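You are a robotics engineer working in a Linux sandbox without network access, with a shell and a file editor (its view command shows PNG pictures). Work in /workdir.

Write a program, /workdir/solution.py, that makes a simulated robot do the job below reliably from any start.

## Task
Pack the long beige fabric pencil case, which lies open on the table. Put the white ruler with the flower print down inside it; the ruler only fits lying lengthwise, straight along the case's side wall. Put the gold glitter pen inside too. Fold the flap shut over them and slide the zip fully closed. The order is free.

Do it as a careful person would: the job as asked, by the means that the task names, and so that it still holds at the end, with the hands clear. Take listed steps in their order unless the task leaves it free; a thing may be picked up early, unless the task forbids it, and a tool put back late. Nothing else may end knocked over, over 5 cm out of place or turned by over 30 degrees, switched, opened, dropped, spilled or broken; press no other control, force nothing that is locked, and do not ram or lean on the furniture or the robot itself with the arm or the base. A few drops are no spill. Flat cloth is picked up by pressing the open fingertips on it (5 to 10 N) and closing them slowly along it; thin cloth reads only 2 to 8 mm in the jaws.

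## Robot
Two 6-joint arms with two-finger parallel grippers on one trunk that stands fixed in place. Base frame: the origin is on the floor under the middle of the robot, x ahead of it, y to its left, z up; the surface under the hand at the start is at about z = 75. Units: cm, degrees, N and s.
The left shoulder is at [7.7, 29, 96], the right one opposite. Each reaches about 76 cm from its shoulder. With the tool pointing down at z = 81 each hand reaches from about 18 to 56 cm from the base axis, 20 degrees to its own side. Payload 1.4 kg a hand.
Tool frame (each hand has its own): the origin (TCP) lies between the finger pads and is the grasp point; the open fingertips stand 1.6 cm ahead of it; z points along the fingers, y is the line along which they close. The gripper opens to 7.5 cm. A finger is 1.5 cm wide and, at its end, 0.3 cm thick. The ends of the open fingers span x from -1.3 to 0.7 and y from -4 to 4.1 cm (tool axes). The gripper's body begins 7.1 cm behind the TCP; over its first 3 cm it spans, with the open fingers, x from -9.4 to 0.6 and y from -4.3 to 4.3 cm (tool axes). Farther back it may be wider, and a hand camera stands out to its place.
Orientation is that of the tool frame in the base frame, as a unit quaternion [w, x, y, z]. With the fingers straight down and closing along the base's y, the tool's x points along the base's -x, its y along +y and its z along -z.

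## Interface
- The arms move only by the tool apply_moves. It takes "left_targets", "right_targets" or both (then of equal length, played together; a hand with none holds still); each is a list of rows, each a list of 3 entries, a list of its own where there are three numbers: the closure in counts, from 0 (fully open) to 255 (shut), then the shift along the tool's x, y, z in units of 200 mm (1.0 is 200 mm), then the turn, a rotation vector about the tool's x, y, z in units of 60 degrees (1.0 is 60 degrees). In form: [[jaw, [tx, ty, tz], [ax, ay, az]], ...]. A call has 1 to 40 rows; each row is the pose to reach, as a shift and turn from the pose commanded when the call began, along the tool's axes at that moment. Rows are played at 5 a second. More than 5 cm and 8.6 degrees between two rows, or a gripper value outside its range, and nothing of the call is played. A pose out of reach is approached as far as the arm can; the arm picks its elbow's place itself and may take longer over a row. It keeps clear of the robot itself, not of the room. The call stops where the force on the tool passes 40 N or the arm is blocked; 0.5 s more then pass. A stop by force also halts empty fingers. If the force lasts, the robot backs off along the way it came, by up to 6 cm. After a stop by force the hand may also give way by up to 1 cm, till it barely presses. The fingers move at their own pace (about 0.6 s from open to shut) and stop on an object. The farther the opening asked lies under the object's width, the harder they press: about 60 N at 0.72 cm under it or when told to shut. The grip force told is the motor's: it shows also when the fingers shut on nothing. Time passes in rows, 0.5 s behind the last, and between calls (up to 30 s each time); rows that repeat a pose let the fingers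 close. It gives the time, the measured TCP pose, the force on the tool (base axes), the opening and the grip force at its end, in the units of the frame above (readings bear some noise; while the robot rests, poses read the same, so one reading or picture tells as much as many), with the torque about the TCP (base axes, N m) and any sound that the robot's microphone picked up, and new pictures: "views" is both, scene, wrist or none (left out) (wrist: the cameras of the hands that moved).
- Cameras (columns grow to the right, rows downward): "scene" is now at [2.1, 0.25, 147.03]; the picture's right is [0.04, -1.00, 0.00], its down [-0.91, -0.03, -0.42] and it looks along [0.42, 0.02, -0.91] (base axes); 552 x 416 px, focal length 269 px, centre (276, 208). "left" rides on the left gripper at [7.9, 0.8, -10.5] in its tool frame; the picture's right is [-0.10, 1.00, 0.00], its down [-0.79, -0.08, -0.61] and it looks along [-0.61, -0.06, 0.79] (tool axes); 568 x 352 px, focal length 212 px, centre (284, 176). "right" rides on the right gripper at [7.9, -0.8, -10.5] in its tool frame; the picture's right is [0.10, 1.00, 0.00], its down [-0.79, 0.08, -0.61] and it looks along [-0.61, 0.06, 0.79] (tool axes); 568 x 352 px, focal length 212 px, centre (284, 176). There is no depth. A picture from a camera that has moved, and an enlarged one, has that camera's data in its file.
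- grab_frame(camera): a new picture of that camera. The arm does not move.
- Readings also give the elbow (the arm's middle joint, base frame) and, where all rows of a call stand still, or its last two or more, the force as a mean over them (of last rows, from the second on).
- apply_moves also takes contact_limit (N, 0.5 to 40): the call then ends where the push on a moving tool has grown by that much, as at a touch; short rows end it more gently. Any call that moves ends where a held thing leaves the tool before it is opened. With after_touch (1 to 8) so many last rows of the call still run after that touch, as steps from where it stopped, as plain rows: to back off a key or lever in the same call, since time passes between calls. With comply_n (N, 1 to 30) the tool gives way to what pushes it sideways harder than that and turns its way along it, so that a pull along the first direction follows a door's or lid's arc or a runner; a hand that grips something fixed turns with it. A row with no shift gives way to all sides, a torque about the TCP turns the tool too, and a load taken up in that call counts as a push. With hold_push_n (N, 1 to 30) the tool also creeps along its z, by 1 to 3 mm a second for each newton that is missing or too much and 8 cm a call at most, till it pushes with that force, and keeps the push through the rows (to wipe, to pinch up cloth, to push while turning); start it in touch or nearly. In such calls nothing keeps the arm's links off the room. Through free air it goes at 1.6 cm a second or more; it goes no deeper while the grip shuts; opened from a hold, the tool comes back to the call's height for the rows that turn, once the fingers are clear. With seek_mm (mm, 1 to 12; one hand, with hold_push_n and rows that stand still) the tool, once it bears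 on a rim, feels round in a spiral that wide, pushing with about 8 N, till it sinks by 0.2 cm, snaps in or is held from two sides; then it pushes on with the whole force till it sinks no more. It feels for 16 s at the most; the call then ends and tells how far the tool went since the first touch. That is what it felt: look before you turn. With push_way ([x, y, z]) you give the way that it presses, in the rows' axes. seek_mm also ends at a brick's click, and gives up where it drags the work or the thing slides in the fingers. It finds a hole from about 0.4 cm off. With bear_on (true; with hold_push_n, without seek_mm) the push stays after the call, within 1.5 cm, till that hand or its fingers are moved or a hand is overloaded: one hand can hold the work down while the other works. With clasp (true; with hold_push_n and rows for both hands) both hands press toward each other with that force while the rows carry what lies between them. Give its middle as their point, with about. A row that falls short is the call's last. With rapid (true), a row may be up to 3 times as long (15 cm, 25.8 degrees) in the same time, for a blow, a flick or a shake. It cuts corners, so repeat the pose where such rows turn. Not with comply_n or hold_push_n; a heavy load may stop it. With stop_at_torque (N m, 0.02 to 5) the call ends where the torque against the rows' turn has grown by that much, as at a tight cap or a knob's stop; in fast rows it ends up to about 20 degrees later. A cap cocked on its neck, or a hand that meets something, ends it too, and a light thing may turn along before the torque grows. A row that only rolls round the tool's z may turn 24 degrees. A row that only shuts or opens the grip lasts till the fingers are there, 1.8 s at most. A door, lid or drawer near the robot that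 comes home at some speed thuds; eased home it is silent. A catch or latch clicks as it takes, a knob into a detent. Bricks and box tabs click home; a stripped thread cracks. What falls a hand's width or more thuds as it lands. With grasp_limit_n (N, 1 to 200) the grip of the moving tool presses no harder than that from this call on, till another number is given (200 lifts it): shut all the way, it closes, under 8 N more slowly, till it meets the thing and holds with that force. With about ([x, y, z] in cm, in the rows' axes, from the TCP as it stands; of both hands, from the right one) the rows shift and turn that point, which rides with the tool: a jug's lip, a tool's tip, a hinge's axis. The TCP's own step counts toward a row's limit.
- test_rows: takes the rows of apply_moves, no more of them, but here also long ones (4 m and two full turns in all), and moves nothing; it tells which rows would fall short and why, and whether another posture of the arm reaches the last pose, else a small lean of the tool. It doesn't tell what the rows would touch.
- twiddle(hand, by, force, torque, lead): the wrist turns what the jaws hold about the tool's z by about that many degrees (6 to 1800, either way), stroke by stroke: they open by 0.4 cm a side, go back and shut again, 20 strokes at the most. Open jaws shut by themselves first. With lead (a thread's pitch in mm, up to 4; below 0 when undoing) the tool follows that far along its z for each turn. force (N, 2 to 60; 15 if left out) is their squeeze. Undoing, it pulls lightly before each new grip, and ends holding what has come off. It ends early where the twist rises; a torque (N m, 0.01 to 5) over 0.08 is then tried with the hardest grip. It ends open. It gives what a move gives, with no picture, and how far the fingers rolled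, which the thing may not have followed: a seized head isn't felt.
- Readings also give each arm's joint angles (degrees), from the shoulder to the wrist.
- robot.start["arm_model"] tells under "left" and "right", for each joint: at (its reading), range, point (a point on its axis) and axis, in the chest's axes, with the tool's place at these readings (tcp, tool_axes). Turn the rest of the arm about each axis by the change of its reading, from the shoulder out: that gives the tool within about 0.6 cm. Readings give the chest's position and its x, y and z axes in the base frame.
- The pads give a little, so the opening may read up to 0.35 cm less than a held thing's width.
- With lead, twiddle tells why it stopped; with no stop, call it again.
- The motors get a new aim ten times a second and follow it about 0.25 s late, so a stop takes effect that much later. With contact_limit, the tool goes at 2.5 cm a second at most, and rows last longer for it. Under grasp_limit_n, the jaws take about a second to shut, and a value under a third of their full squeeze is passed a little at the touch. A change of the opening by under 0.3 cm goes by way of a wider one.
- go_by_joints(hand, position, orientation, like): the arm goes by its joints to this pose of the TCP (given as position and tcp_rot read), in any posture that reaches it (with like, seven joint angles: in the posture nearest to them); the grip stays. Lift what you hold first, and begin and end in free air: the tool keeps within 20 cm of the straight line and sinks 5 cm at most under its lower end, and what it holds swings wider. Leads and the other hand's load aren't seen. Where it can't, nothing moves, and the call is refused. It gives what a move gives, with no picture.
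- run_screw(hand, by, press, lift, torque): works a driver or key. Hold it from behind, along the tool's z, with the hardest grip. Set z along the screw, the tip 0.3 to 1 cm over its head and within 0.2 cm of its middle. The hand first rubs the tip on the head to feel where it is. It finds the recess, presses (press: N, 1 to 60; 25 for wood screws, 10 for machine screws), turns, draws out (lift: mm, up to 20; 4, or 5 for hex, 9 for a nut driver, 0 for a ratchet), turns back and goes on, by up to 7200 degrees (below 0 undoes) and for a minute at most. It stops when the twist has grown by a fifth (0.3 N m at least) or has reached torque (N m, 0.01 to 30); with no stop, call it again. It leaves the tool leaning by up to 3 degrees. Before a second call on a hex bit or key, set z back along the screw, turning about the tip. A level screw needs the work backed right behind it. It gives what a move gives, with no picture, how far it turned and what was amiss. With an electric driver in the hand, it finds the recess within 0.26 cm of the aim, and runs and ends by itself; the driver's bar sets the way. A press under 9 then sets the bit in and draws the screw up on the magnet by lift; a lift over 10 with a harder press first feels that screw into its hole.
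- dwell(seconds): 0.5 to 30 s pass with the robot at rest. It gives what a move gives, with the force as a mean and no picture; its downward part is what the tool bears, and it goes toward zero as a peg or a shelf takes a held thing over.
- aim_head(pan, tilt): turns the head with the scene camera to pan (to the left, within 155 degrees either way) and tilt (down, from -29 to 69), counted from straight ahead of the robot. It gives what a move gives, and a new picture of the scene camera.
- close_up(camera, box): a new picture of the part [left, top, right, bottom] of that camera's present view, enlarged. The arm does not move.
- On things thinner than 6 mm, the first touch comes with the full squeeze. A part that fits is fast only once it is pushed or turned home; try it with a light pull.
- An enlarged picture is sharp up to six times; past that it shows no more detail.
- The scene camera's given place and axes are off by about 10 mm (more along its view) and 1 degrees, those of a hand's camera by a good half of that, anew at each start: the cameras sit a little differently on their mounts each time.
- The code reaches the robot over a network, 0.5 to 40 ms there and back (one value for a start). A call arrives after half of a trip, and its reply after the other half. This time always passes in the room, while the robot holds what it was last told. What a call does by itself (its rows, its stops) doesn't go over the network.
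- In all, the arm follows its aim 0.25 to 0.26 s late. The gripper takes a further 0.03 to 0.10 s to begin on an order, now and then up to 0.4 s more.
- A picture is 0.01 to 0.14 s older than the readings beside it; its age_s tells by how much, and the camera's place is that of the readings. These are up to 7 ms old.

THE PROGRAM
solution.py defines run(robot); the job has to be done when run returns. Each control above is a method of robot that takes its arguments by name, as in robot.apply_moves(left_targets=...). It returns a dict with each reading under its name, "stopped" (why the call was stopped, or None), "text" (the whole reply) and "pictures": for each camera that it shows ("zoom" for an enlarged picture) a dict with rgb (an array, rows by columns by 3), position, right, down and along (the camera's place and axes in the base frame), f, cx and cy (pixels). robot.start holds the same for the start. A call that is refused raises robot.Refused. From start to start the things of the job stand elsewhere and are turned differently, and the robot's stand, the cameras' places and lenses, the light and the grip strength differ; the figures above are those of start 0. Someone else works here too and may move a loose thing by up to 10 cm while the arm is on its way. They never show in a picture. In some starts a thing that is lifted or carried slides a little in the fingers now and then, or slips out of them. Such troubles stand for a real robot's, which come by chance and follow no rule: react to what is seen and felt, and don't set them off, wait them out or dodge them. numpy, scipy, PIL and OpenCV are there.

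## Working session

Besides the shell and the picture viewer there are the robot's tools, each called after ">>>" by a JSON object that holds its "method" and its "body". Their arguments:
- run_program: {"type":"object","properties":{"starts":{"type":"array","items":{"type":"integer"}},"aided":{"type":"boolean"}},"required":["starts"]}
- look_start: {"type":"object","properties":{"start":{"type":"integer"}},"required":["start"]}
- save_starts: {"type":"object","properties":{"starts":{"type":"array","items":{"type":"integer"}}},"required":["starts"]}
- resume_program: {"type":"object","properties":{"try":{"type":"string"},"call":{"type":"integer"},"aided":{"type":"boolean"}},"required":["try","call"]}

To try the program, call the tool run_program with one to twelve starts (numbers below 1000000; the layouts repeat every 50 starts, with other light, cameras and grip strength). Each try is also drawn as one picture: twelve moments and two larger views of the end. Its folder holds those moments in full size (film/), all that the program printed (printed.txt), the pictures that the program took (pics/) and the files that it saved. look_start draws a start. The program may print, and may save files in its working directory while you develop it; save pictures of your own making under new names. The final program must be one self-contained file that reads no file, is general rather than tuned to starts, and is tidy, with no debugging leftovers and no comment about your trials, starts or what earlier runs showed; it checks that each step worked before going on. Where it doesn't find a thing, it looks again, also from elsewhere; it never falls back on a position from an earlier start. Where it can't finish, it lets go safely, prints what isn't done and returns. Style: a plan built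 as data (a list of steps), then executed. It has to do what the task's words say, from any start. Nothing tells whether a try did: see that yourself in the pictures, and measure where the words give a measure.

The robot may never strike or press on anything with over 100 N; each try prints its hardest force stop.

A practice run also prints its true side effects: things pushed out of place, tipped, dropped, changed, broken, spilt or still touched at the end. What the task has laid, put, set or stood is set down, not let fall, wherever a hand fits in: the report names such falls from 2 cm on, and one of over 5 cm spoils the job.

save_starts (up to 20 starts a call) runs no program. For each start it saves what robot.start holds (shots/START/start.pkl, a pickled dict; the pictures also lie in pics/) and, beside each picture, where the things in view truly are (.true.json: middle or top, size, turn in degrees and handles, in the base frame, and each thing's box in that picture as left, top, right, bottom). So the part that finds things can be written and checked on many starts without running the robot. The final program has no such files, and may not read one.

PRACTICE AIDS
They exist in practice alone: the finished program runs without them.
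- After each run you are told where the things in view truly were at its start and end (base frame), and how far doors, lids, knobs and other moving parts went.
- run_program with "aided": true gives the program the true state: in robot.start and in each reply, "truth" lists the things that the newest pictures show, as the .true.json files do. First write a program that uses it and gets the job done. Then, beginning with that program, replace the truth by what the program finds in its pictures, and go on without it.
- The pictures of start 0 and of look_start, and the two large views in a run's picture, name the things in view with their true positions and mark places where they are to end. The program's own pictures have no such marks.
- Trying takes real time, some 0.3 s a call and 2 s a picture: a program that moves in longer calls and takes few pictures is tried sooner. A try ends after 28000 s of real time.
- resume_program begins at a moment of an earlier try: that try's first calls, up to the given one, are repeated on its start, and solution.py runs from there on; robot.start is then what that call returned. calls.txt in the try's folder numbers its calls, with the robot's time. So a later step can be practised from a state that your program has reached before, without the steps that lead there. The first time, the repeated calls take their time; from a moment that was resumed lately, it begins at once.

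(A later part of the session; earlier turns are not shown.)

>>> {"method": "run_program", "body": {"starts": [182,106,111,164,165,167,168,169], "aided": true}}

```text
start 182: the program ran to its end; ended at 392 s after 275 calls; force stops 0; side effects: none; picture: runs/031_start182/film.png
truly, at the start (base frame, cm): floral ruler middle [42.5, 20.0, 75.1], turned -4.0 degrees; pencil case top [51.3, 2.4, 75.3], turned 81.0 degrees; glitter pen middle [32.7, -14.7, 75.6], turned -149.0 degrees; pencil case flap middle [54.4, 1.9, 78.9], turned to 110.0 degrees (shut 0.0, open 110.0); key ring middle [53.4, 13.3, 76.9], turned to -0.2 degrees (shut -5.0, open 110.0); pencil case middle [51.3, 2.4, 77.0], turned 81.0 degrees
truly, at the end (base frame, cm): floral ruler middle [50.8, 1.9, 75.4], turned -10.0 degrees; pencil case top [51.3, 2.1, 75.3], turned 80.0 degrees; pencil case flap middle [52.5, 1.9, 78.7], turned to 1.6 degrees (shut 0.0, open 110.0); pencil case zip middle [52.8, 10.4, 79.5], slid to 0.0 (shut 0.0, open 16.0)
truly, parts that move: pencil case flap turns from 0 (shut) to 110 (open) degrees: 110 at the start, -0 to 110 on the way, 1.6 at the end; key ring turns from -5 (shut) to 110 (open) degrees: -0.2 at the start, -4.3 to -0.2 on the way, -4.3 at the end; stapler arm turns from 0 (shut) to 9 (open) degrees: -0 at the start, -0 to -0 on the way, -0 at the end; pencil case zip slides from 0 (shut) to 160 (open) mm: 160 at the start, -0 to 160 on the way, 0 at the end; pen button slides from 0 (shut) to 4 (open) mm: -0 at the start, -0 to -0 on the way, -0 at the end; letter scale tare button slides from 0 (shut) to 2 (open) mm: -0 at the start, -0 to -0 on the way, -0 at the end

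start 106: the program ran to its end; ended at 343 s after 238 calls; force stops 0; side effects: none; picture: runs/031_start106/film.png
truly, at the start (base frame, cm): floral ruler middle [28.5, 6.6, 75.1], turned -169.0 degrees; pencil case top [38.9, -4.9, 75.3], turned -94.0 degrees; glitter pen middle [46.1, -28.1, 75.6], turned -150.0 degrees; pencil case flap middle [35.7, -4.7, 78.9], turned to 110.0 degrees (shut 0.0, open 110.0); pencil case zip middle [39.5, 2.6, 79.5], slid to 16.0 (shut 0.0, open 16.0); key ring middle [37.7, -15.9, 76.9], turned to -0.2 degrees (shut -5.0, open 110.0); pencil case middle [38.9, -4.9, 77.0], turned -94.0 degrees; zebra bookmark middle [58.3, -17.2, 76.5], turned -90.0 degrees; wrapped craft mat middle [58.1, -28.9, 75.1], turned -91.0 degrees; bird bookmark middle [60.2, -11.6, 76.5], turned -90.0 degrees; wrapped notebook middle [62.4, -15.1, 75.8], turned -90.0 degrees; bear sticky note pack middle [57.6, -38.0, 75.2], turned -90.0 degrees
truly, at the end (base frame, cm): floral ruler middle [38.0, -5.2, 75.4], turned 177.0 degrees; pencil case top [38.5, -5.0, 75.3], turned -93.0 degrees; pencil case flap middle [37.3, -4.9, 78.7], turned to -0.0 degrees (shut 0.0, open 110.0); pencil case zip middle [38.2, -13.4, 79.5], slid to 0.0 (shut 0.0, open 16.0); clear sticky note pack middle [56.7, -58.0, 75.2], turned -90.0 degrees; key ring middle [37.7, -15.9, 76.8], turned to -3.8 degrees (shut -5.0, open 110.0); bear sticky note pack middle [57.6, -38.0, 75.2], turned -90.0 degrees; cat index tab pack middle [59.6, -45.7, 75.2], turned -89.0 degrees
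truly, parts that move: pencil case flap turns from 0 (shut) to 110 (open) degrees: 110 at the start, -0 to 110 on the way, -0 at the end; pencil case zip slides from 0 (shut) to 160 (open) mm: 160 at the start, -0 to 160 on the way, 0 at the end; key ring turns from -5 (shut) to 110 (open) degrees: -0.2 at the start, -3.8 to -0.2 on the way, -3.8 at the end; stapler arm turns from 0 (shut) to 9 (open) degrees: -0 at the start, -0 to -0 on the way, -0 at the end; pen button slides from 0 (shut) to 4 (open) mm: -0 at the start, -0 to -0 on the way, -0 at the end

start 111: the program ran to its end; ended at 332 s after 235 calls; force stops 0; side effects: none; picture: runs/031_start111/film.png
truly, at the start (base frame, cm): floral ruler middle [46.4, 5.0, 75.1], turned -56.0 degrees; pencil case top [50.7, -12.4, 75.3], turned 174.0 degrees; glitter pen middle [39.3, -27.2, 75.6], turned -152.0 degrees; pencil case flap middle [51.0, -9.2, 78.9], turned to 110.0 degrees (shut 0.0, open 110.0); key ring middle [39.7, -10.9, 76.9], turned to -0.2 degrees (shut -5.0, open 110.0); pencil case middle [50.7, -12.4, 77.0], turned 174.0 degrees; rubber stamp middle [65.0, 39.0, 78.9], turned -90.0 degrees; stapler arm middle [65.5, 53.8, 79.1], turned to -0.0 degrees (shut 0.0, open 9.0)
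truly, at the end (base frame, cm): pencil case top [50.5, -12.0, 75.3], turned 178.0 degrees; pencil case flap middle [50.5, -10.8, 78.7], turned to -0.0 degrees (shut 0.0, open 110.0); pencil case zip middle [42.1, -11.8, 79.5], slid to 0.0 (shut 0.0, open 16.0)
truly, parts that move: pencil case flap turns from 0 (shut) to 110 (open) degrees: 110 at the start, -0 to 110 on the way, -0 at the end; key ring turns from -5 (shut) to 110 (open) degrees: -0.2 at the start, -3.8 to -0.2 on the way, -3.8 at the end; stapler arm turns from 0 (shut) to 9 (open) degrees: -0 at the start, -0 to -0 on the way, -0 at the end; pencil case zip slides from 0 (shut) to 160 (open) mm: 160 at the start, -0 to 160 on the way, 0 at the end; pen button slides from 0 (shut) to 4 (open) mm: -0 at the start, -0 to -0 on the way, -0 at the end

start 164: the program ran to its end; ended at 350 s after 239 calls; force stops 0; side effects: none; picture: runs/031_start164/film.png
truly, at the start (base frame, cm): floral ruler middle [33.4, 8.2, 75.1], turned -33.0 degrees; pencil case top [46.5, 8.3, 75.3], turned -120.0 degrees; glitter pen middle [49.3, -8.3, 75.6], turned -34.0 degrees; pencil case flap middle [43.8, 9.9, 78.9], turned to 110.0 degrees (shut 0.0, open 110.0); key ring middle [40.6, -1.1, 76.9], turned to -0.2 degrees (shut -5.0, open 110.0); pencil case middle [46.5, 8.3, 77.0], turned -120.0 degrees; zebra bookmark middle [63.3, -22.2, 76.5], turned -90.0 degrees; bird bookmark middle [65.2, -16.6, 76.5], turned -90.0 degrees; rubber stamp middle [60.0, 39.0, 78.9], turned -90.0 degrees; wrapped notebook middle [67.4, -20.1, 75.8], turned -90.0 degrees
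truly, at the end (base frame, cm): pencil case top [45.4, 8.2, 75.3], turned -125.0 degrees; pencil case flap middle [44.4, 8.9, 78.7], turned to -0.0 degrees (shut 0.0, open 110.0); pencil case zip middle [40.7, 1.2, 79.5], slid to 0.0 (shut 0.0, open 16.0)
truly, parts that move: pencil case flap turns from 0 (shut) to 110 (open) degrees: 110 at the start, -0 to 110 on the way, -0 at the end; key ring turns from -5 (shut) to 110 (open) degrees: -0.2 at the start, -3.9 to -0.2 on the way, -3.9 at the end; stapler arm turns from 0 (shut) to 9 (open) degrees: -0 at the start, -0 to -0 on the way, -0 at the end; pencil case zip slides from 0 (shut) to 160 (open) mm: 160 at the start, -0 to 160 on the way, 0 at the end; pen button slides from 0 (shut) to 4 (open) mm: -0 at the start, -0 to -0 on the way, -0 at the end; letter scale tare button slides from 0 (shut) to 2 (open) mm: -0 at the start, -0 to -0 on the way, -0 at the end

start 165: the program ran to its end; ended at 356 s after 246 calls; force stops 0; side effects: none; picture: runs/031_start165/film.png
truly, at the start (base frame, cm): floral ruler middle [41.2, 23.9, 75.1], turned 176.0 degrees; pencil case top [45.7, 3.6, 75.3], turned 91.0 degrees; glitter pen middle [44.5, -18.4, 75.6], turned 27.0 degrees; pencil case flap middle [48.9, 3.7, 78.9], turned to 110.0 degrees (shut 0.0, open 110.0); key ring middle [45.8, 14.7, 76.9], turned to -0.2 degrees (shut -5.0, open 110.0); pencil case middle [45.7, 3.6, 77.0], turned 91.0 degrees; zebra bookmark middle [58.3, -17.2, 76.5], turned -90.0 degrees; bird bookmark middle [60.2, -11.6, 76.5], turned -90.0 degrees; wrapped notebook middle [62.4, -15.1, 75.8], turned -90.0 degrees; wrapped craft mat middle [58.1, -28.9, 75.1], turned -91.0 degrees;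 pencil middle [64.2, -23.4, 75.4], turned -180.0 degrees; tape dispenser middle [66.0, 11.5, 78.6], turned -4.0 degrees; rubber stamp middle [55.0, 44.0, 78.9], turned -90.0 degrees; heart corner bookmark middle [68.1, -18.6, 76.6], turned -90.0 degrees; metal feather bookmark middle [69.6, -12.4, 76.6], turned -90.0 degrees; glue tape roller middle [64.8, -28.3, 75.7], turned -90.0 degrees
truly, at the end (base frame, cm): floral ruler middle [45.7, 2.9, 75.4], turned 1.0 degrees; pencil case top [46.2, 3.1, 75.3], turned 91.0 degrees; pencil case flap middle [47.4, 3.1, 78.7], turned to 0.2 degrees (shut 0.0, open 110.0); pencil case zip middle [46.0, 11.5, 79.5], slid to 0.0 (shut 0.0, open 16.0); clear sticky note pack middle [56.7, -58.0, 75.2], turned -90.0 degrees; bear sticky note pack middle [57.6, -38.0, 75.2], turned -90.0 degrees; cat index tab pack middle [59.6, -45.7, 75.2], turned -89.0 degrees
truly, parts that move: pencil case flap turns from 0 (shut) to 110 (open) degrees: 110 at the start, -0 to 110 on the way, 0.2 at the end; key ring turns from -5 (shut) to 110 (open) degrees: -0.2 at the start, -4.3 to -0.2 on the way, -4.3 at the end; stapler arm turns from 0 (shut) to 9 (open) degrees: -0 at the start, -0 to -0 on the way, -0 at the end; pencil case zip slides from 0 (shut) to 160 (open) mm: 160 at the start, -0 to 160 on the way, 0 at the end; pen button slides from 0 (shut) to 4 (open) mm: -0 at the start, -0 to -0 on the way, -0 at the end; letter scale tare button slides from 0 (shut) to 2 (open) mm: -0 at the start, -0 to -0 on the way, -0 at the end

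start 167: the program ran to its end; ended at 282 s after 247 calls; force stops 0; side effects: pencil case was pushed out of place; pencil case is still touched; picture: runs/031_start167/film.png
truly, at the start (base frame, cm): floral ruler middle [32.8, 8.1, 75.1], turned 29.0 degrees; pencil case top [48.3, -9.2, 75.3], turned 109.0 degrees; glitter pen middle [40.6, -27.8, 75.6], turned 87.0 degrees; pencil case flap middle [51.3, -8.2, 78.9], turned to 110.0 degrees (shut 0.0, open 110.0); key ring middle [45.1, 1.4, 76.9], turned to -0.2 degrees (shut -5.0, open 110.0); pencil case middle [48.3, -9.2, 77.0], turned 109.0 degrees; zebra bookmark middle [63.3, -17.2, 76.5], turned -90.0 degrees
truly, at the end (base frame, cm): floral ruler middle [22.8, -54.6, 91.7], turned 44.0 degrees; pencil case top [23.0, -54.2, 91.7], turned 134.0 degrees; glitter pen middle [22.5, -53.7, 92.4], turned -42.0 degrees; pencil case flap middle [24.4, -52.3, 95.8], turned to 110.0 degrees (shut 0.0, open 110.0); pencil case middle [22.6, -54.3, 93.3], turned 134.0 degrees; key ring middle [15.3, -46.2, 92.1], turned to -4.2 degrees (shut -5.0, open 110.0); rubber stamp middle [60.0, 44.0, 78.9], turned -90.0 degrees
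truly, parts that move: pencil case flap turns from 0 (shut) to 110 (open) degrees: 110 at the start, 110 to 110 on the way, 110 at the end; key ring turns from -5 (shut) to 110 (open) degrees: -0.2 at the start, -4.2 to -0.2 on the way, -4.2 at the end; stapler arm turns from 0 (shut) to 9 (open) degrees: -0 at the start, -0 to -0 on the way, -0 at the end; pencil case zip slides from 0 (shut) to 160 (open) mm: 160 at the start, 160 to 160 on the way, 160 at the end; pen button slides from 0 (shut) to 4 (open) mm: -0 at the start, -0 to -0 on the way, -0 at the end
[184] fold_flap: the case is not where it was
[200] fold_flap: the case is not seen on the desk
[225] fold_flap: the case is not seen on the desk
[251] fold_flap: the case is not seen on the desk

start 168: the program ran to its end; ended at 506 s after 361 calls; force stops 0; side effects: none; picture: runs/031_start168/film.png
truly, at the start (base frame, cm): floral ruler middle [37.6, 21.3, 75.1], turned -79.0 degrees; pencil case top [51.9, -10.2, 75.3], turned -86.0 degrees; glitter pen middle [43.3, -9.3, 75.6], turned 91.0 degrees; pencil case flap middle [48.7, -10.5, 78.9], turned to 110.0 degrees (shut 0.0, open 110.0); key ring middle [52.4, -21.3, 76.9], turned to -0.2 degrees (shut -5.0, open 110.0); pencil case middle [51.9, -10.2, 77.0], turned -86.0 degrees; zebra bookmark middle [63.3, -22.2, 76.5], turned -90.0 degrees; rubber stamp middle [60.0, 39.0, 78.9], turned -90.0 degrees; stapler arm middle [60.5, 53.8, 79.1], turned to -0.0 degrees (shut 0.0, open 9.0); bird bookmark middle [65.2, -16.6, 76.5], turned -90.0 degrees; wrapped craft mat middle [63.1, -33.9, 75.1], turned -91.0 degrees; stapler middle [60.5, 54.0, 76.6], turned -84.0 degrees; wrapped notebook middle [67.4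, -20.1, 75.8], turned -90.0 degrees; bear sticky note pack middle [62.6, -43.0, 75.2], turned -90.0 degrees; pencil middle [69.2, -28.4, 75.4], turned -180.0 degrees; glue tape roller middle [69.8, -33.3, 75.7], turned -90.0 degrees
truly, at the end (base frame, cm): pencil case top [53.8, -10.9, 75.3], turned -90.0 degrees; pencil case flap middle [52.5, -10.9, 78.7], turned to -0.0 degrees (shut 0.0, open 110.0); pencil case zip middle [53.8, -19.4, 79.5], slid to 0.0 (shut 0.0, open 16.0)
truly, parts that move: pencil case flap turns from 0 (shut) to 110 (open) degrees: 110 at the start, -0 to 110 on the way, -0 at the end; key ring turns from -5 (shut) to 110 (open) degrees: -0.2 at the start, -5 to -0.2 on the way, -5 at the end; stapler arm turns from 0 (shut) to 9 (open) degrees: -0 at the start, -0 to -0 on the way, -0 at the end; pencil case zip slides from 0 (shut) to 160 (open) mm: 160 at the start, -0 to 160 on the way, 0 at the end; pen button slides from 0 (shut) to 4 (open) mm: -0 at the start, -0 to -0 on the way, -0 at the end
[149] pack_pen: the pen is not where it was
[277] close_zip: the fingers missed the slider
[336] close_zip: the fingers missed the slider

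start 169: the program ran to its end; ended at 399 s after 275 calls; force stops 0; side effects: none; picture: runs/031_start169/film.png
truly, at the start (base frame, cm): floral ruler middle [35.9, 26.8, 75.1], turned -171.0 degrees; pencil case top [40.1, 5.1, 75.3], turned 3.0 degrees; glitter pen middle [36.1, -23.0, 75.6], turned -19.0 degrees; pencil case flap middle [40.3, 1.9, 78.9], turned to 110.0 degrees (shut 0.0, open 110.0); pencil case zip middle [32.5, 4.7, 79.5], slid to 16.0 (shut 0.0, open 16.0); pen button middle [29.1, -20.7, 75.5], slid to -0.0 (shut 0.0, open 0.4); pencil case middle [40.1, 5.1, 77.0], turned 3.0 degrees; zebra bookmark middle [58.3, -17.2, 76.5], turned -90.0 degrees; bird bookmark middle [60.2, -11.6, 76.5], turned -90.0 degrees; rubber stamp middle [55.0, 44.0, 78.9], turned -90.0 degrees; wrapped notebook middle [62.4, -15.1, 75.8], turned -90.0 degrees; tape dispenser middle [66.0, 11.5, 78.6], turned -4.0 degrees; wrapped craft mat middle [58.1, -28.9, 75.1], turned -91.0 degrees; pencil middle [64.2, -23.4, 75.4], turned -180.0 degrees; letter scale tare button middle [62.9, 42.5, 76.9], slid to -0.0 (shut 0.0, open 0.2); bear sticky note pack middle [57.6, -38.0, 75.2], turned -90.0 degrees
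truly, at the end (base frame, cm): pencil case top [40.0, 5.8, 75.3], turned 5.0 degrees; pencil case flap middle [40.1, 4.6, 78.7], turned to -0.0 degrees (shut 0.0, open 110.0); pencil case zip middle [48.4, 6.6, 79.5], slid to 0.0 (shut 0.0, open 16.0); clear sticky note pack middle [56.7, -58.0, 75.2], turned -90.0 degrees
truly, parts that move: pencil case flap turns from 0 (shut) to 110 (open) degrees: 110 at the start, -0 to 110 on the way, -0 at the end; pencil case zip slides from 0 (shut) to 160 (open) mm: 160 at the start, -0 to 160 on the way, 0 at the end; pen button slides from 0 (shut) to 4 (open) mm: -0 at the start, -0 to -0 on the way, -0 at the end; letter scale tare button slides from 0 (shut) to 2 (open) mm: -0 at the start, -0 to -0 on the way, -0 at the end; stapler arm turns from 0 (shut) to 9 (open) degrees: -0 at the start, -0 to -0 on the way, -0 at the end; key ring turns from -5 (shut) to 110 (open) degrees: -0.2 at the start, -3.8 to -0.2 on the way, -3.8 at the end
[100] pack_ruler: the left arm stopped short: stopped in row 6 (left hand): the held thing left the tool; the commande
```

```bash
cd /workdir && ls && wc -l src/*.py && ls runs | tail -20
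```

```text
ba.pkl
ba.py
ba2.pkl
ba2.py
build.py
dat.py
ev.py
ev2.py
ex1.py
ex10.py
ex11.py
ex12.py
ex13.py
ex14.py
ex2.py
ex3.py
ex4.py
ex5.py
ex6.py
ex7.py
ex8.py
ex9.py
fin.py
fin2.py
fingers.pkl
fr.py
lay.py
laytab.py
lg.py
lib0.py
m.png
m2.png
mont.py
ov.py
pics
plot.py
reach.py
reach2.py
runs
shots
shp.py
solution.py
src
src_v1
src_v2
start0
t1.py
t10.py
t11.py
t12.py
t13.py
t14.py
t15.py
t16.py
t17.py
t18.py
t19.py
t2.py
t20.py
t21.py
t22.py
t23.py
t24.py
t25.py
t3.py
t4.py
t5.py
t6.py
t7.py
t8.py
t9.py
tab.py
views.pkl
  103 src/a_base.py
  269 src/b_vision.py
  190 src/c_arm.py
  163 src/d_find.py
  173 src/e_carry.py
   70 src/f_pack.py
  240 src/g_close.py
   58 src/h_run.py
   63 src/z_dev.py
 1329 total
028_start142
028_start152
028_start153
029_start103
029_start106
029_start111
029_start136
029_start142
029_start160
029_start170
029_start182
030_start136
031_start106
031_start111
031_start164
031_start165
031_start167
031_start168
031_start169
031_start182
```

```bash
cd /workdir && cat src/a_base.py src/c_arm.py
```

```text
import collections
import contextlib
import itertools

import cv2
import numpy as np
from scipy.ndimage import gaussian_filter
from scipy.optimize import least_squares
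from scipy.spatial.distance import cdist
from scipy.spatial.transform import Rotation

DESK = 75.0
TIP = 1.6


def shift(x=0.0, y=0.0, z=0.0):
    pose = np.eye(4)
    pose[:3, 3] = x, y, z
    return pose


def turn(x=0.0, y=0.0, z=0.0):
    """The pose turned by this rotation vector, in degrees."""
    pose = np.eye(4)
    pose[:3, :3] = cv2.Rodrigues(np.radians([float(x), float(y), float(z)]))[0]
    return pose


def frame(position, axes):
    pose = shift(*position)
    pose[:3, :3] = axes
    return pose


def carry(pose, points):
    return np.asarray(points, float) @ pose[:3, :3].T + pose[:3, 3]


def rotation_vector(pose):
    return Rotation.from_matrix(pose[:3, :3]).as_rotvec(degrees=True)


inv = np.linalg.inv
norm = np.linalg.norm


def apart(a, b):
    """Distance and angle between two poses."""
    return norm(a[:3, 3] - b[:3, 3]), norm(rotation_vector(inv(a) @ b))


SIDES = {'left': 1, 'right': -1}
UPPER_ARM, FOREARM, ELBOW_BEND, WRIST_LINK = 26.4, 25.22, 13.76, 7.4
WRIST = np.array([-4.4, 0.0, -16.63])
UP = np.array([0.0, 0.0, 1.0])


def arm_root(side):
    return np.array([6.0, 30.0 * SIDES[side], 96.0])


def solve(side, pose):
    """The joint angles (heading, shoulder, elbow, pitch, yaw, roll) that bring the tool to this pose."""
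    wrist = carry(pose, WRIST) - arm_root(side)
    heading = np.arctan2(wrist[1], wrist[0])
    out = np.array([np.cos(heading), np.sin(heading), 0.0])
    x, y, z = pose[:3, :3].T
    yaw = np.arcsin(np.clip(z[1] * out[0] - z[0] * out[1], -1, 1))
    slope = np.arctan2(z @ out, z[2]) % (2 * np.pi)
    far, high = wrist @ out - 2 - WRIST_LINK * np.sin(slope), wrist[2] - WRIST_LINK * np.cos(slope)
    span = np.hypot(far, high)
    bend = np.arccos(np.clip((span ** 2 - UPPER_ARM ** 2 - FOREARM ** 2) / (2 * UPPER_ARM * FOREARM), -1, 1))
    shoulder = np.arctan2(far, high) - np.arctan2(FOREARM * np.sin(bend), UPPER_ARM + FOREARM * np.cos(bend))
    elbow = bend + np.radians(ELBOW_BEND)
    across = out * np.cos(slope) - UP * np.sin(slope)
    return np.degrees([heading, shoulder, elbow, slope - shoulder - elbow, yaw, np.arctan2(y @ across, x @ across)])


def forearm(side, q):
    """The pose of the forearm's far end at these joint angles."""
    heading, shoulder, elbow = q[:3]
    pose = shift(*arm_root(side)) @ turn(z=heading) @ shift(x=2) @ turn(y=shoulder) @ shift(z=UPPER_ARM)
    return pose @ turn(y=elbow - ELBOW_BEND) @ shift(z=FOREARM)


def place(side, q):
    """The tool's pose at these joint angles."""
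    pitch, yaw, roll = q[3:]
    return forearm(side, q) @ turn(y=pitch + ELBOW_BEND) @ shift(z=WRIST_LINK) @ turn(x=-yaw) @ turn(z=-roll) @ shift(*-WRIST)


def between(a, b, step, angle):
    """Evenly spaced poses from a (left out) to b."""
    distance, twist = apart(a, b)
    count = int(max(distance / step, twist / angle)) + 1
    vector = rotation_vector(inv(a) @ b)
    return [frame(a[:3, 3] + t * (b[:3, 3] - a[:3, 3]), (a @ turn(*(t * vector)))[:3, :3])
            for t in np.arange(1, count + 1) / count]


def hand(x, y, z, pitch=0):
    """The tool pointing down with its fingertips here and its camera toward -x; pitch lowers the camera."""
    return shift(x, y, z) @ turn(y=180 - pitch) @ shift(z=-TIP)
from b_vision import *


class Trouble(Exception):
    """A step went wrong in a way that a new try may mend."""


def require(condition, trouble):
    if not condition:
        raise Trouble(trouble)


class Arm:
    """One arm. Its poses are true ones: those of the joint readings plus their measured offsets."""

    PLAY = np.array([0.22, 0.56, 0.40, 0.22, 0.27, 0.26])
    STIFFNESS, MOST_GIVE = np.array([70, 70, 70, 11.5, 10.5, 10]), 9.5
    HOUSING = np.array([[x, y, z] for x, z in ((-9.4, -7.1), (0.6, -7.1), (7, -8), (10.5, -10)) for y in (-4.3, 0, 4.3)])
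    BALLS = np.array([[0, 0, 0.6, 1.0], [-1.2, 0, -2, 2.0], [-2, 0, -4.5, 3.0], [-4.4, 0, -13, 4.0], [-4.4, 0, -18, 5.0],
                      [3, 0, -12, 2.5], [8.5, 0, -10.5, 3.0]] + [[x, y, -8.6, 2.8] for x in (-7, -2) for y in (-2, 2)])

    def __init__(self, job, side):
        self.job, self.robot, self.side = job, job.robot, side
        self.offsets, self.mount = np.zeros(6), MOUNTS[side]
        self.jaw, self.balked = 0, []
        self.load, self.held, self.width = None, None, None
        self.forget_command()
        self.goal = self.pose

    def forget_command(self):
        self.command, self.slack, self.drift = self.read, np.zeros(6), np.zeros(6)

    def reading(self, name):
        return self.job.reply[f'{self.side}_{name}']

    @property
    def read(self):
        w, x, y, z = self.reading('tcp_rot')
        return frame(self.reading('position'), Rotation.from_quat([x, y, z, w]).as_matrix())

    @property
    def angles(self):
        return solve(self.side, self.read)

    @property
    def pose(self):
        return place(self.side, self.angles + self.offsets)

    @property
    def gap(self):
        return self.reading('finger_gap')

    @property
    def holds(self):
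        return self.load is not None and abs(self.gap - self.width) < min(0.4, 0.6 * self.width)

    def joints(self, pose):
        return solve(self.side, pose) - self.offsets

    def strained(self, pose, force):
        """The pose to aim for, so that the soft joints make the fingertips push with this force (N) where they are."""
        q = solve(self.side, pose)
        tips = np.array([carry(place(self.side, q + step), [0, 0, TIP]) for step in np.eye(7, 6)])
        torques = np.degrees((tips[:6] - tips[6]) / 100) @ force
        give = np.degrees(torques / self.STIFFNESS)
        return place(self.side, q + give * min(1, self.MOST_GIVE / abs(give).max()))

    def ease(self, poses):
        """The room (up to 20) that these poses leave to the joints' limits and the trunk; -inf if it is too little.

        Poses like those that the arm has failed to reach rate lower.
        """
        q = np.array([self.joints(pose) for pose in poses])
        trunk = min((carry(pose, [WRIST, self.mount[:3, 3]])[:, 0] - [21, 19]).min() for pose in poses)
        room = min(q[:, 2].min() - 31, 165 - q[:, 2].max(), ([88, 88, 118] - abs(q[:, 3:])).min(), 4 * trunk)
        unlike = [min(norm((pose - bad) * [1, 1, 1, 0.05]) for pose in poses) for bad in self.balked]
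        return min(room, 20) - 25 * np.exp(-2 * np.square(unlike)).sum() if room >= 4 else -np.inf

    def height(self, pose):
        """How high over the desk the lowest part of the hand and its load is in this pose."""
        parts = [self.HOUSING, fingers(self.gap)] + ([carry(self.held, CORNERS[self.load])] if self.load else [])
        return carry(pose, np.vstack(parts))[:, 2].min() - DESK

    def balls(self, pose):
        """Balls (x, y, z, radius) that enclose the hand and the forearm in this pose."""
        lower = carry(forearm(self.side, self.joints(pose)), np.outer([0, -6, -12, -18], UP))
        return np.r_[np.c_[carry(pose, self.BALLS[:, :3]), self.BALLS[:, 3]], np.c_[lower, np.full(4, 4.5)]]

    def send(self, commands, **options):
        """Plays the commanded poses as rows."""
        for first in range(0, len(commands), 40):
            part = commands[first:first + 40]
            steps = [inv(self.command) @ pose for pose in part]
            rows = [[self.jaw, (step[:3, 3] / 20).tolist(), (rotation_vector(step) / 60).tolist()] for step in steps]
            reply = self.job.reply = self.robot.apply_moves(**{self.side + '_targets': rows}, **options)
            self.command = part[-1]
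            if reply['stopped'] or 'out of reach' in reply['text']:
                print('   >>', reply['stopped'], [l[:230] for l in reply['text'].split('\n') if 'reach' in l])  # DEV
                for arm in self.job.arms if reply['stopped'] else [self]:
                    arm.forget_command()
                distance, angle = apart(self.read, commands[-1])
                if reply['stopped'] or distance > 2 or angle > 5:
                    self.goal, why = self.pose, reply['stopped'] or 'out of reach'
                    if 'left the tool' not in why:
                        self.balked.append(commands[-1])
                    raise Trouble(f'the {self.side} arm stopped short: {why}')

    def follow(self, path, free=True):
        """Follows the poses, leading each joint by its friction. In free air it learns what lag is left."""
        q, commands, last = self.angles, [], self.command
        for pose in path:
            before, q = q, self.joints(pose)
            self.slack = np.clip(self.slack + np.sign(q - before) * np.maximum(abs(q - before) - 0.06, 0) / 0.08, -1, 1)
            command = place(self.side, q + self.PLAY * self.slack + self.drift)
            commands += between(last, command, 4.8, 8.4)
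            last = command
        self.goal = path[-1]
        self.send(commands)
        if free:
            self.drift += np.clip(np.where(abs(self.slack) > 0.9, 0.6, 0.3) * (q - self.angles), -0.5, 0.5)

    def line(self, *poses, step=2.0, free=True):
        """Goes straight from pose to pose."""
        self.follow([p for a, b in zip((self.goal,) + poses, poses) for p in between(a, b, step, 3 * step)], free)

    def miss(self):
        """Where the fingertips are, from where they should be."""
        return carry(self.pose, [0, 0, TIP]) - carry(self.goal, [0, 0, TIP])

    def correct(self, within=0.12):
        """Corrects until the fingertips are this near to where they should be."""
        for _ in range(3):
            if norm(self.miss()) > within or apart(self.pose, self.goal)[1] > 4 * within:
                self.follow([self.goal])

    def settle(self, pose, within=0.12, step=2.0):
        self.line(pose, step=step)
        self.correct(within)

    def press(self, depth, limit):
        """Goes down, by the limit at most, until the command lies this deep under what the fingertips meet."""
        while self.miss()[2] < depth - 0.1 and limit > 0:
            step = min(depth - self.miss()[2], limit)
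            self.line(shift(z=-step) @ self.goal, step=0.5, free=False)
            limit -= step

    def push(self, force, move=(0, 0, 0)):
        """Pushes with this force (N) on what the fingertips touch, while they move by so much and until the next move."""
        here = self.pose
        way = [self.strained(pose, force) for pose in between(here, shift(*move) @ here, 0.5, 1)]
        self.follow(between(here, self.strained(here, force), 1.5, 4) + way, free=False)
        self.goal = self.pose

    def travel(self, pose):
        """A long move: the joints turn evenly, the TCP keeps as straight as the reach allows, and nothing swings low."""
        here, q0, q1 = self.pose, solve(self.side, self.pose), solve(self.side, pose)
        count = int(max(apart(here, pose)[0] / 3.5, abs(q1 - q0).max() / 6)) + 1

        def on_way(t, straightness):
            swung = place(self.side, q0 + t * (q1 - q0))
            bent = shift(*straightness * ((1 - t) * here + t * pose - swung)[:3, 3]) @ swung
            return shift(z=max((1 - t) * self.height(here) + t * self.height(pose) - self.height(bent), 0)) @ bent

        paths = [[on_way(t, straightness) for t in np.arange(1, count + 1) / count] for straightness in (1, 0.5, 0)]
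        self.follow(max(paths, key=lambda path: min(40, *(solve(self.side, pose)[2] for pose in path))))

    def park(self):
        """Goes out to its own side, clear of the desk, the other arm and the scene camera's view."""
        sign = SIDES[self.side]
        pose = shift(20, 50 * sign, 94) @ turn(z=45 * sign) @ hand(0, 0, 0)
        if apart(self.pose, pose)[0] > 5:
            self.aim_jaws(7.5)
            self.travel(pose)

    def aim_jaws(self, gap):
        """Sets the opening that the next move will ask for."""
        self.jaw = int(round(255 * (1 - min(gap, 7.5) / 7.5)))

    def grip(self, gap, force=None):
        """Sets the jaws to this opening; a force limits how hard they then press."""
        self.aim_jaws(gap)
        self.send([self.command] * 3, **({'grasp_limit_n': force} if force else {}))

    def picture(self):
        return self.robot.grab_frame(camera=self.side)['pictures'][self.side]

    def look(self, box=None):
        """The hand camera's view, or a close-up of it, without the gripper and its load."""
        picture = self.robot.close_up(camera=self.side, box=box)['pictures']['zoom'] if box else self.picture()
        return hand_view(picture, self.pose, self.mount, self.gap)
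```

```bash
cd /workdir && cat src/b_vision.py
```

```text
from a_base import *
from scipy.ndimage import gaussian_filter


class View:
    """A picture, with the pose of its camera."""

    def __init__(self, picture, pose=None):
        self.rgb = picture['rgb'].astype(np.float32)
        self.f, self.centre = picture['f'], np.array([picture['cx'], picture['cy']]) - 0.5
        axes = np.array([picture['right'], picture['down'], picture['along']]).T
        self.pose = frame(picture['position'], Rotation.from_matrix(axes).as_matrix()) if pose is None else pose
        self.soft = cv2.GaussianBlur(self.rgb, (0, 0), 0.7)
        self.clear = np.ones(self.rgb.shape[:2], np.uint8)

    def pixels(self, points):
        """Where points given in the camera's frame show."""
        return points[..., :2] / np.maximum(points[..., 2:], 0.5) * self.f + self.centre

    def project(self, points):
        return self.pixels(carry(inv(self.pose), points))

    def hide(self, points, margin=4):
        """Marks what this convex body covers as not to be used."""
        hull = cv2.convexHull(self.project(points).round().astype(np.int32))
        cv2.fillConvexPoly(self.clear, hull, 0)
        cv2.polylines(self.clear, [hull], True, 0, 2 * margin)

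    def hide_balls(self, balls):
        for middle, radius in zip(carry(inv(self.pose), balls[:, :3]), balls[:, 3]):
            if middle[2] > radius:
                cv2.circle(self.clear, self.pixels(middle).astype(int).tolist(), int(self.f * radius / middle[2]), 0, -1)

    def sees(self, pixels):
        return sample(self.clear, pixels, cv2.INTER_NEAREST, cv2.BORDER_CONSTANT) > 0

    def likeness(self, shape, pose):
        """How much more each pixel's colour belongs inside the shape's silhouette than around it, from 0 to 1."""
        inside = np.zeros_like(self.clear)
        for body in shape:
            cv2.fillConvexPoly(inside, cv2.convexHull(self.pixels(carry(pose, body)).round().astype(np.int32)), 1)
        depth = cv2.distanceTransform(inside, cv2.DIST_L2, 3) - cv2.distanceTransform(1 - inside, cv2.DIST_L2, 3)
        red, green, blue = np.log(self.soft + 12).transpose(2, 0, 1)
        colour = np.ravel_multi_index(np.int32([(red + green + blue) * 8 / 3 - 20, (red - blue) * 25 + 14,
                                                (red + blue - 2 * green) * 12 + 6]), (25, 40, 12), mode='clip')
        shares = []
        for zone in (depth > min(2, depth.max() / 3), (depth < -4) & (depth > -28)):
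            counts = np.bincount(colour[zone & (self.clear > 0)], minlength=12000).reshape(25, 40, 12)
            shares.append(gaussian_filter(counts / max(counts.sum(), 1), 1.0).ravel() + 2e-5)
        return cv2.GaussianBlur(np.float32(shares[0] / sum(shares))[colour], (0, 0), 0.8)


def slope(image, pixels, normals, width=1.0):
    """How much the image rises over the width against the normals."""
    along = normals[..., ::-1] * [1.5, -1.5]
    return sum(sample(image, pixels + k * along - width / 2 * normals) - sample(image, pixels + k * along + width / 2 * normals)
               for k in (-1, 0, 1)) / 3


def sample(image, pixels, how=cv2.INTER_LINEAR, border=cv2.BORDER_REPLICATE):
    grid = np.float32(pixels).reshape(len(pixels), -1, 2)
    return cv2.remap(image, grid, None, how, borderMode=border).reshape(np.shape(pixels)[:-1] + image.shape[2:])


def along_chain(view, pose, chain, spacing):
    """Points on a chain of corners, and the normals to its right in the picture."""
    chain = np.asarray(chain, float)
    lengths = np.r_[0, np.cumsum(norm(np.diff(chain, axis=0), axis=1))]
    marks = np.arange(spacing / 2, lengths[-1], spacing)
    points, ahead = (np.stack([np.interp(marks + d, lengths, c) for c in chain.T], 1) for d in (0, 0.01))
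    way = view.pixels(carry(pose, ahead)) - view.pixels(carry(pose, points))
    return points, way[:, ::-1] * [1, -1] / np.maximum(norm(way, axis=1, keepdims=True), 1e-9)


def outline(view, pose, bodies, spacing=0.3):
    """Points on the silhouette of convex bodies, with the outward normals in the picture."""
    corners = [np.float32(view.pixels(carry(pose, body))) for body in bodies]
    orders = [cv2.convexHull(c, returnPoints=False).ravel() for c in corners]
    points, normals = [], []
    for k, (body, order) in enumerate(zip(bodies, orders)):
        p, n = along_chain(view, pose, body[np.r_[order, order[0]]], spacing)
        keep = np.ones(len(p), bool)
        for j in set(range(len(bodies))) - {k}:
            hull = corners[j][orders[j]]
            keep &= [cv2.pointPolygonTest(hull, tuple(u), True) < -1 for u in view.pixels(carry(pose, p)) + 3 * n]
        points.append(p[keep])
        normals.append(n[keep])
    return np.vstack(points), np.vstack(normals)


def fit(view, edges, strength, pose_of, spread, reaches, x=None):
    """Moves a model onto the picture's edges, searching as far as the reaches (pixels), one after the other.

    pose_of(x) is the model's pose in the camera's frame, with x about zero within spread. edges(pose) gives
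    points on its edges with their normals, and strength(pixels, normals) rates an edge there from 0 to 1.
    Returns x, whose last entry is how far the edges bleed outward, and the share of the points that lie on one.
    """
    spread = np.r_[spread, 0.6]
    x = np.zeros(len(spread)) if x is None else x
    for reach in reaches:
        pose, steps = pose_of(x[:-1]), np.arange(-reach - 0.5, reach + 0.6, 0.5)
        points, normals = edges(pose)
        base = view.pixels(carry(pose, points)) + x[-1] * normals
        seen = view.sees(base)
        if seen.sum() < 12:
            return x, 0.0
        points, normals = points[seen], normals[seen]
        profile = strength(base[seen, None] + steps[:, None] * normals[:, None], normals[:, None])

        def across(x):
            return (view.pixels(carry(pose_of(x[:-1]), points)) * normals).sum(1) + x[-1]

        middle = profile[:, 1:-1]
        peaks = np.where((middle >= profile[:, :-2]) & (middle > profile[:, 2:]), middle, 0)
        rows, best = np.arange(len(points)), (peaks * np.exp(-(steps[1:-1] / reach) ** 2)).argmax(1)
        a, b, c = (profile[rows, best + k] for k in range(3))
        found = across(x) + steps[best + 1] + np.clip(0.25 * (a - c) / np.minimum(a - 2 * b + c, -1e-6), -0.25, 0.25)
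        trust = np.clip(3 * peaks[rows, best] - 0.3, 0, 1)
        jacobian = np.stack([(across(x + 1e-3 * d) - across(x)) / 1e-3 for d in np.eye(len(x))], 1)
        for _ in range(3):
            miss = found - across(x)
            weight = trust / (1 + (miss / (0.3 + 0.3 * reach)) ** 2) / (2 + 0.1 * reach ** 2)
            x = x + np.linalg.solve(jacobian.T * weight @ jacobian + np.diag(spread ** -2.0),
                                    jacobian.T @ (weight * miss) - x / spread ** 2)
    return x, float(np.mean(trust * (abs(found - across(x)) < 1.0 + view.f / 500)))


MOUNTS = {'left': shift(7.925, 0.756, -10.435) @ turn(-28.44, -31.38, 91.77),
          'right': shift(7.906, -0.772, -10.452) @ turn(-30.58, -27.73, 81.12)}
FINGER = np.array([[-4.47, 0, -4.2], [-0.84, 0, 1.21], [-0.05, 0, 1.5], [0.5, 0.15, 1.72], [0.5, 0.32, 1.55],
                   [0.5, 0.81, -1.1], [0.5, 2.2, -4.45]])


def finger(sign, gap):
    """The outline of a finger as its hand's camera sees it, in the tool's frame."""
    return (FINGER + [0, gap / 2, 0]) * [1, sign, 1]


def find_mount(side, pictures):
    """The camera's place on the hand, from the edges of the open fingers that all these pictures share."""
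    views = [View(picture) for picture in pictures]
    logs = [np.log(cv2.GaussianBlur(v.rgb, (0, 0), 0.8) + 15) for v in views]

    def strength(pixels, normals):
        slopes = [norm(sample(log, pixels + 0.5 * normals) - sample(log, pixels - 0.5 * normals), axis=-1) for log in logs]
        return np.mean([s / (s + 0.1) for s in slopes], axis=0)

    def edges(pose):
        chains = [along_chain(views[0], pose, finger(sign, 7.5)[::sign], 0.2) for sign in (1, -1)]
        return [np.vstack(part) for part in zip(*chains)]

    points, normals = edges(inv(MOUNTS[side]))
    shifts = np.array(list(itertools.product(np.arange(-1.2, 1.3, 0.1), np.arange(-1.2, 1.3, 0.1), np.arange(-1.6, 1.7, 0.4))))
    scores = strength(views[0].pixels(carry(inv(MOUNTS[side]), points[::2]) - shifts[:, None]), normals[::2]).mean(1)
    rough = MOUNTS[side] @ shift(*shifts[scores.argmax()])

    def mount(x):
        return rough @ shift(*x[:3]) @ turn(*x[3:6])

    x, quality = fit(views[0], edges, strength, lambda x: inv(mount(x)), [0.5] * 3 + [0.4] * 3, (4, 3, 2, 2, 1.5))
    return mount(x), quality


def fingers(gap):
    return np.vstack([finger(sign, gap) for sign in (1, -1)])


def hand_view(picture, tool, mount, gap):
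    """A hand camera's picture, with the gripper masked."""
    view = View(picture, tool @ mount)
    for sign in (1, -1):
        view.hide(carry(tool, np.vstack([finger(sign, gap), [0.5, sign * (gap / 2 + 3.0), -6.0], [-4.5, sign * gap / 2, -6.0]])))
    view.clear[max(int(view.project(carry(tool, [0.6, 0, -5.0]))[1]), 0):] = 0
    return view


def prism(xs, section):
    return np.array([[x, y, z] for x in xs for y, z in section])


def rounded(half_width, half_height, middle, power=2.0, count=20):
    angles = np.linspace(0, 2 * np.pi, count, endpoint=False)
    ring = np.stack([np.cos(angles), np.sin(angles)], 1)
    return ring / (abs(ring) ** power).sum(1, keepdims=True) ** (1 / power) * [half_width, half_height] + [0, middle]


BODY = np.vstack([prism((-9.2, 9.2), rounded(2.39, 2.05, 2.02, 3.6)), prism((-7.7, 7.7), rounded(2.44, 2.09, 2.02, 3.6))])
FLAP = prism((-7.92, 7.92), [(-2.62, 2.67), (-3.32, 3.33), (-3.97, 4.76)])
RULER = prism((-8.2, 8.2), [(-1.55, 0), (1.55, 0), (1.55, 0.2), (-1.55, 0.2)])
BARREL = prism((-6.1, 6.1), rounded(0.55, 0.55, 0.55, count=12))
PEN_ENDS = prism((-7.45, 7.45), rounded(0.24, 0.24, 0.55, count=8))
OPEN_CASE, SHUT_CASE = [BODY, FLAP], [BODY]
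SHAPES = {'case': [OPEN_CASE, SHUT_CASE], 'ruler': [[RULER]], 'pen': [[BARREL, PEN_ENDS]]}
BRIGHT, WARM = np.float32([(1.5, 0, -0.5), (2.8, 0, -2.7)])
CORNERS = {name: np.vstack(shapes[0]) for name, shapes in SHAPES.items()}


def rough_places(view, tone, shape, guess, span, yaws, count, cell=0.2):
    """The best matches (score, place) of the shape, on the desk within span (x, y) of the guess and turned by a yaw.

    A match has more of the tone (weights for red, green and blue) inside its outline than outside.
    """
    level = DESK + np.vstack(shape)[:, 2].mean()
    rim = int(15 / cell)
    nx, ny = (int(s / cell) + rim for s in span)
    grid = np.mgrid[-nx:nx + 1, -ny:ny + 1].transpose(1, 2, 0) * cell + guess[:2, 3]
    pixels = view.project(np.dstack([grid, np.full(grid.shape[:2], level)]))
    slopes = np.stack(np.gradient(cv2.GaussianBlur(sample(view.soft, pixels) @ tone, (0, 0), 1.0)), -1) * view.sees(pixels)[..., None]
    slopes = cv2.GaussianBlur(np.float32(slopes / (norm(slopes, axis=-1, keepdims=True) + 6)), (0, 0), 0.2 / cell)
    eye, maps = view.pose[:3, 3], []

    def on_level(pixels):
        rays = np.c_[(pixels - view.centre) / view.f, np.ones(len(pixels))] @ view.pose[:3, :3].T
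        return (eye + rays * (level - eye[2]) / np.minimum(rays[:, 2:], -1e-3))[:, :2]

    for yaw in yaws:
        pose = inv(view.pose) @ guess @ turn(z=yaw)
        points, normals = outline(view, pose, shape, 0.7)
        pixels = view.pixels(carry(pose, points))
        spots = on_level(pixels)
        tangents = on_level(pixels + 0.1 * normals[:, ::-1] * [1, -1]) - spots
        inward = tangents[:, ::-1] * [1, -1] / np.maximum(norm(tangents, axis=1, keepdims=True), 1e-9)
        inward *= -np.sign((inward * (on_level(pixels + 0.1 * normals) - spots)).sum(1, keepdims=True))
        cells = np.clip(np.round((spots - guess[:2, 3]) / cell).astype(int) + rim, 0, 2 * rim)
        maps.append(sum(slopes[i:i + 2 * (nx - rim) + 1, j:j + 2 * (ny - rim) + 1] @ np.float32(n)
                        for (i, j), n in zip(cells, inward)) / len(cells))
    maps, places, near = np.array(maps), [], int(1.5 / cell)
    for _ in range(count):
        k, i, j = np.unravel_index(maps.argmax(), maps.shape)
        places.append((float(maps[k, i, j]), shift((i - nx + rim) * cell, (j - ny + rim) * cell) @ guess @ turn(z=yaws[k])))
        maps[np.cos(np.radians(np.subtract(yaws, yaws[k]))) > 0.9, max(i - near, 0):i + near, max(j - near, 0):j + near] = -1
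    return places


def match(view, shape, pose_of, spread, reach=16):
    """Fits the shape first to where its colours end, then to the sharp edges. Returns x and the quality."""
    def by_colour(pixels, normals):
        return slope(likeness, pixels, normals, 3.0)

    def by_step(pixels, normals):
        middle = pixels[:, [pixels.shape[1] // 2]]
        step = slope(view.soft, middle, normals, 5.0)
        rise = (slope(view.soft, pixels, normals) * step).sum(-1) / (norm(step, axis=-1) + 1e-3)
        return rise / (abs(rise) + 6) * np.clip(2 * slope(likeness, middle, normals, 6.0) + 0.2, 0, 1)

    def edges(pose):
        return outline(view, pose, shape)

    x = np.zeros(len(spread) + 1)
    for reaches in ((reach, reach, 0.7 * reach), (0.7 * reach, reach / 2, 6, 4, 3, 3)):
        likeness = view.likeness(shape, pose_of(x[:-1]))
        x, _ = fit(view, edges, by_colour, pose_of, spread, reaches, x)
    return fit(view, edges, by_step, pose_of, spread, (2.5, 2, 2), x)


def refine(view, shape, guess, spread, reach=12):
    """Fits the shape's pose, which may shift and turn from the guess by the spread. Returns quality and pose."""
    def moved(x):
        return guess @ shift(*x[:3]) @ turn(*x[3:6])

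    x, quality = match(view, shape, lambda x: inv(view.pose) @ moved(x), spread, reach)
    return quality, moved(x)


def search(view, shape, guess, spread, span=3.0, yaws=range(-9, 10, 3)):
    """The best fit of a shape that lies on the desk near the guess."""
    starts = [guess] + [start for tone, count in ((BRIGHT, 2), (WARM, 1))
                        for _, start in rough_places(view, tone, shape, guess, (span, span), yaws, count)]
    return max((refine(view, shape, start, spread) for start in starts), key=lambda found: found[0])
```

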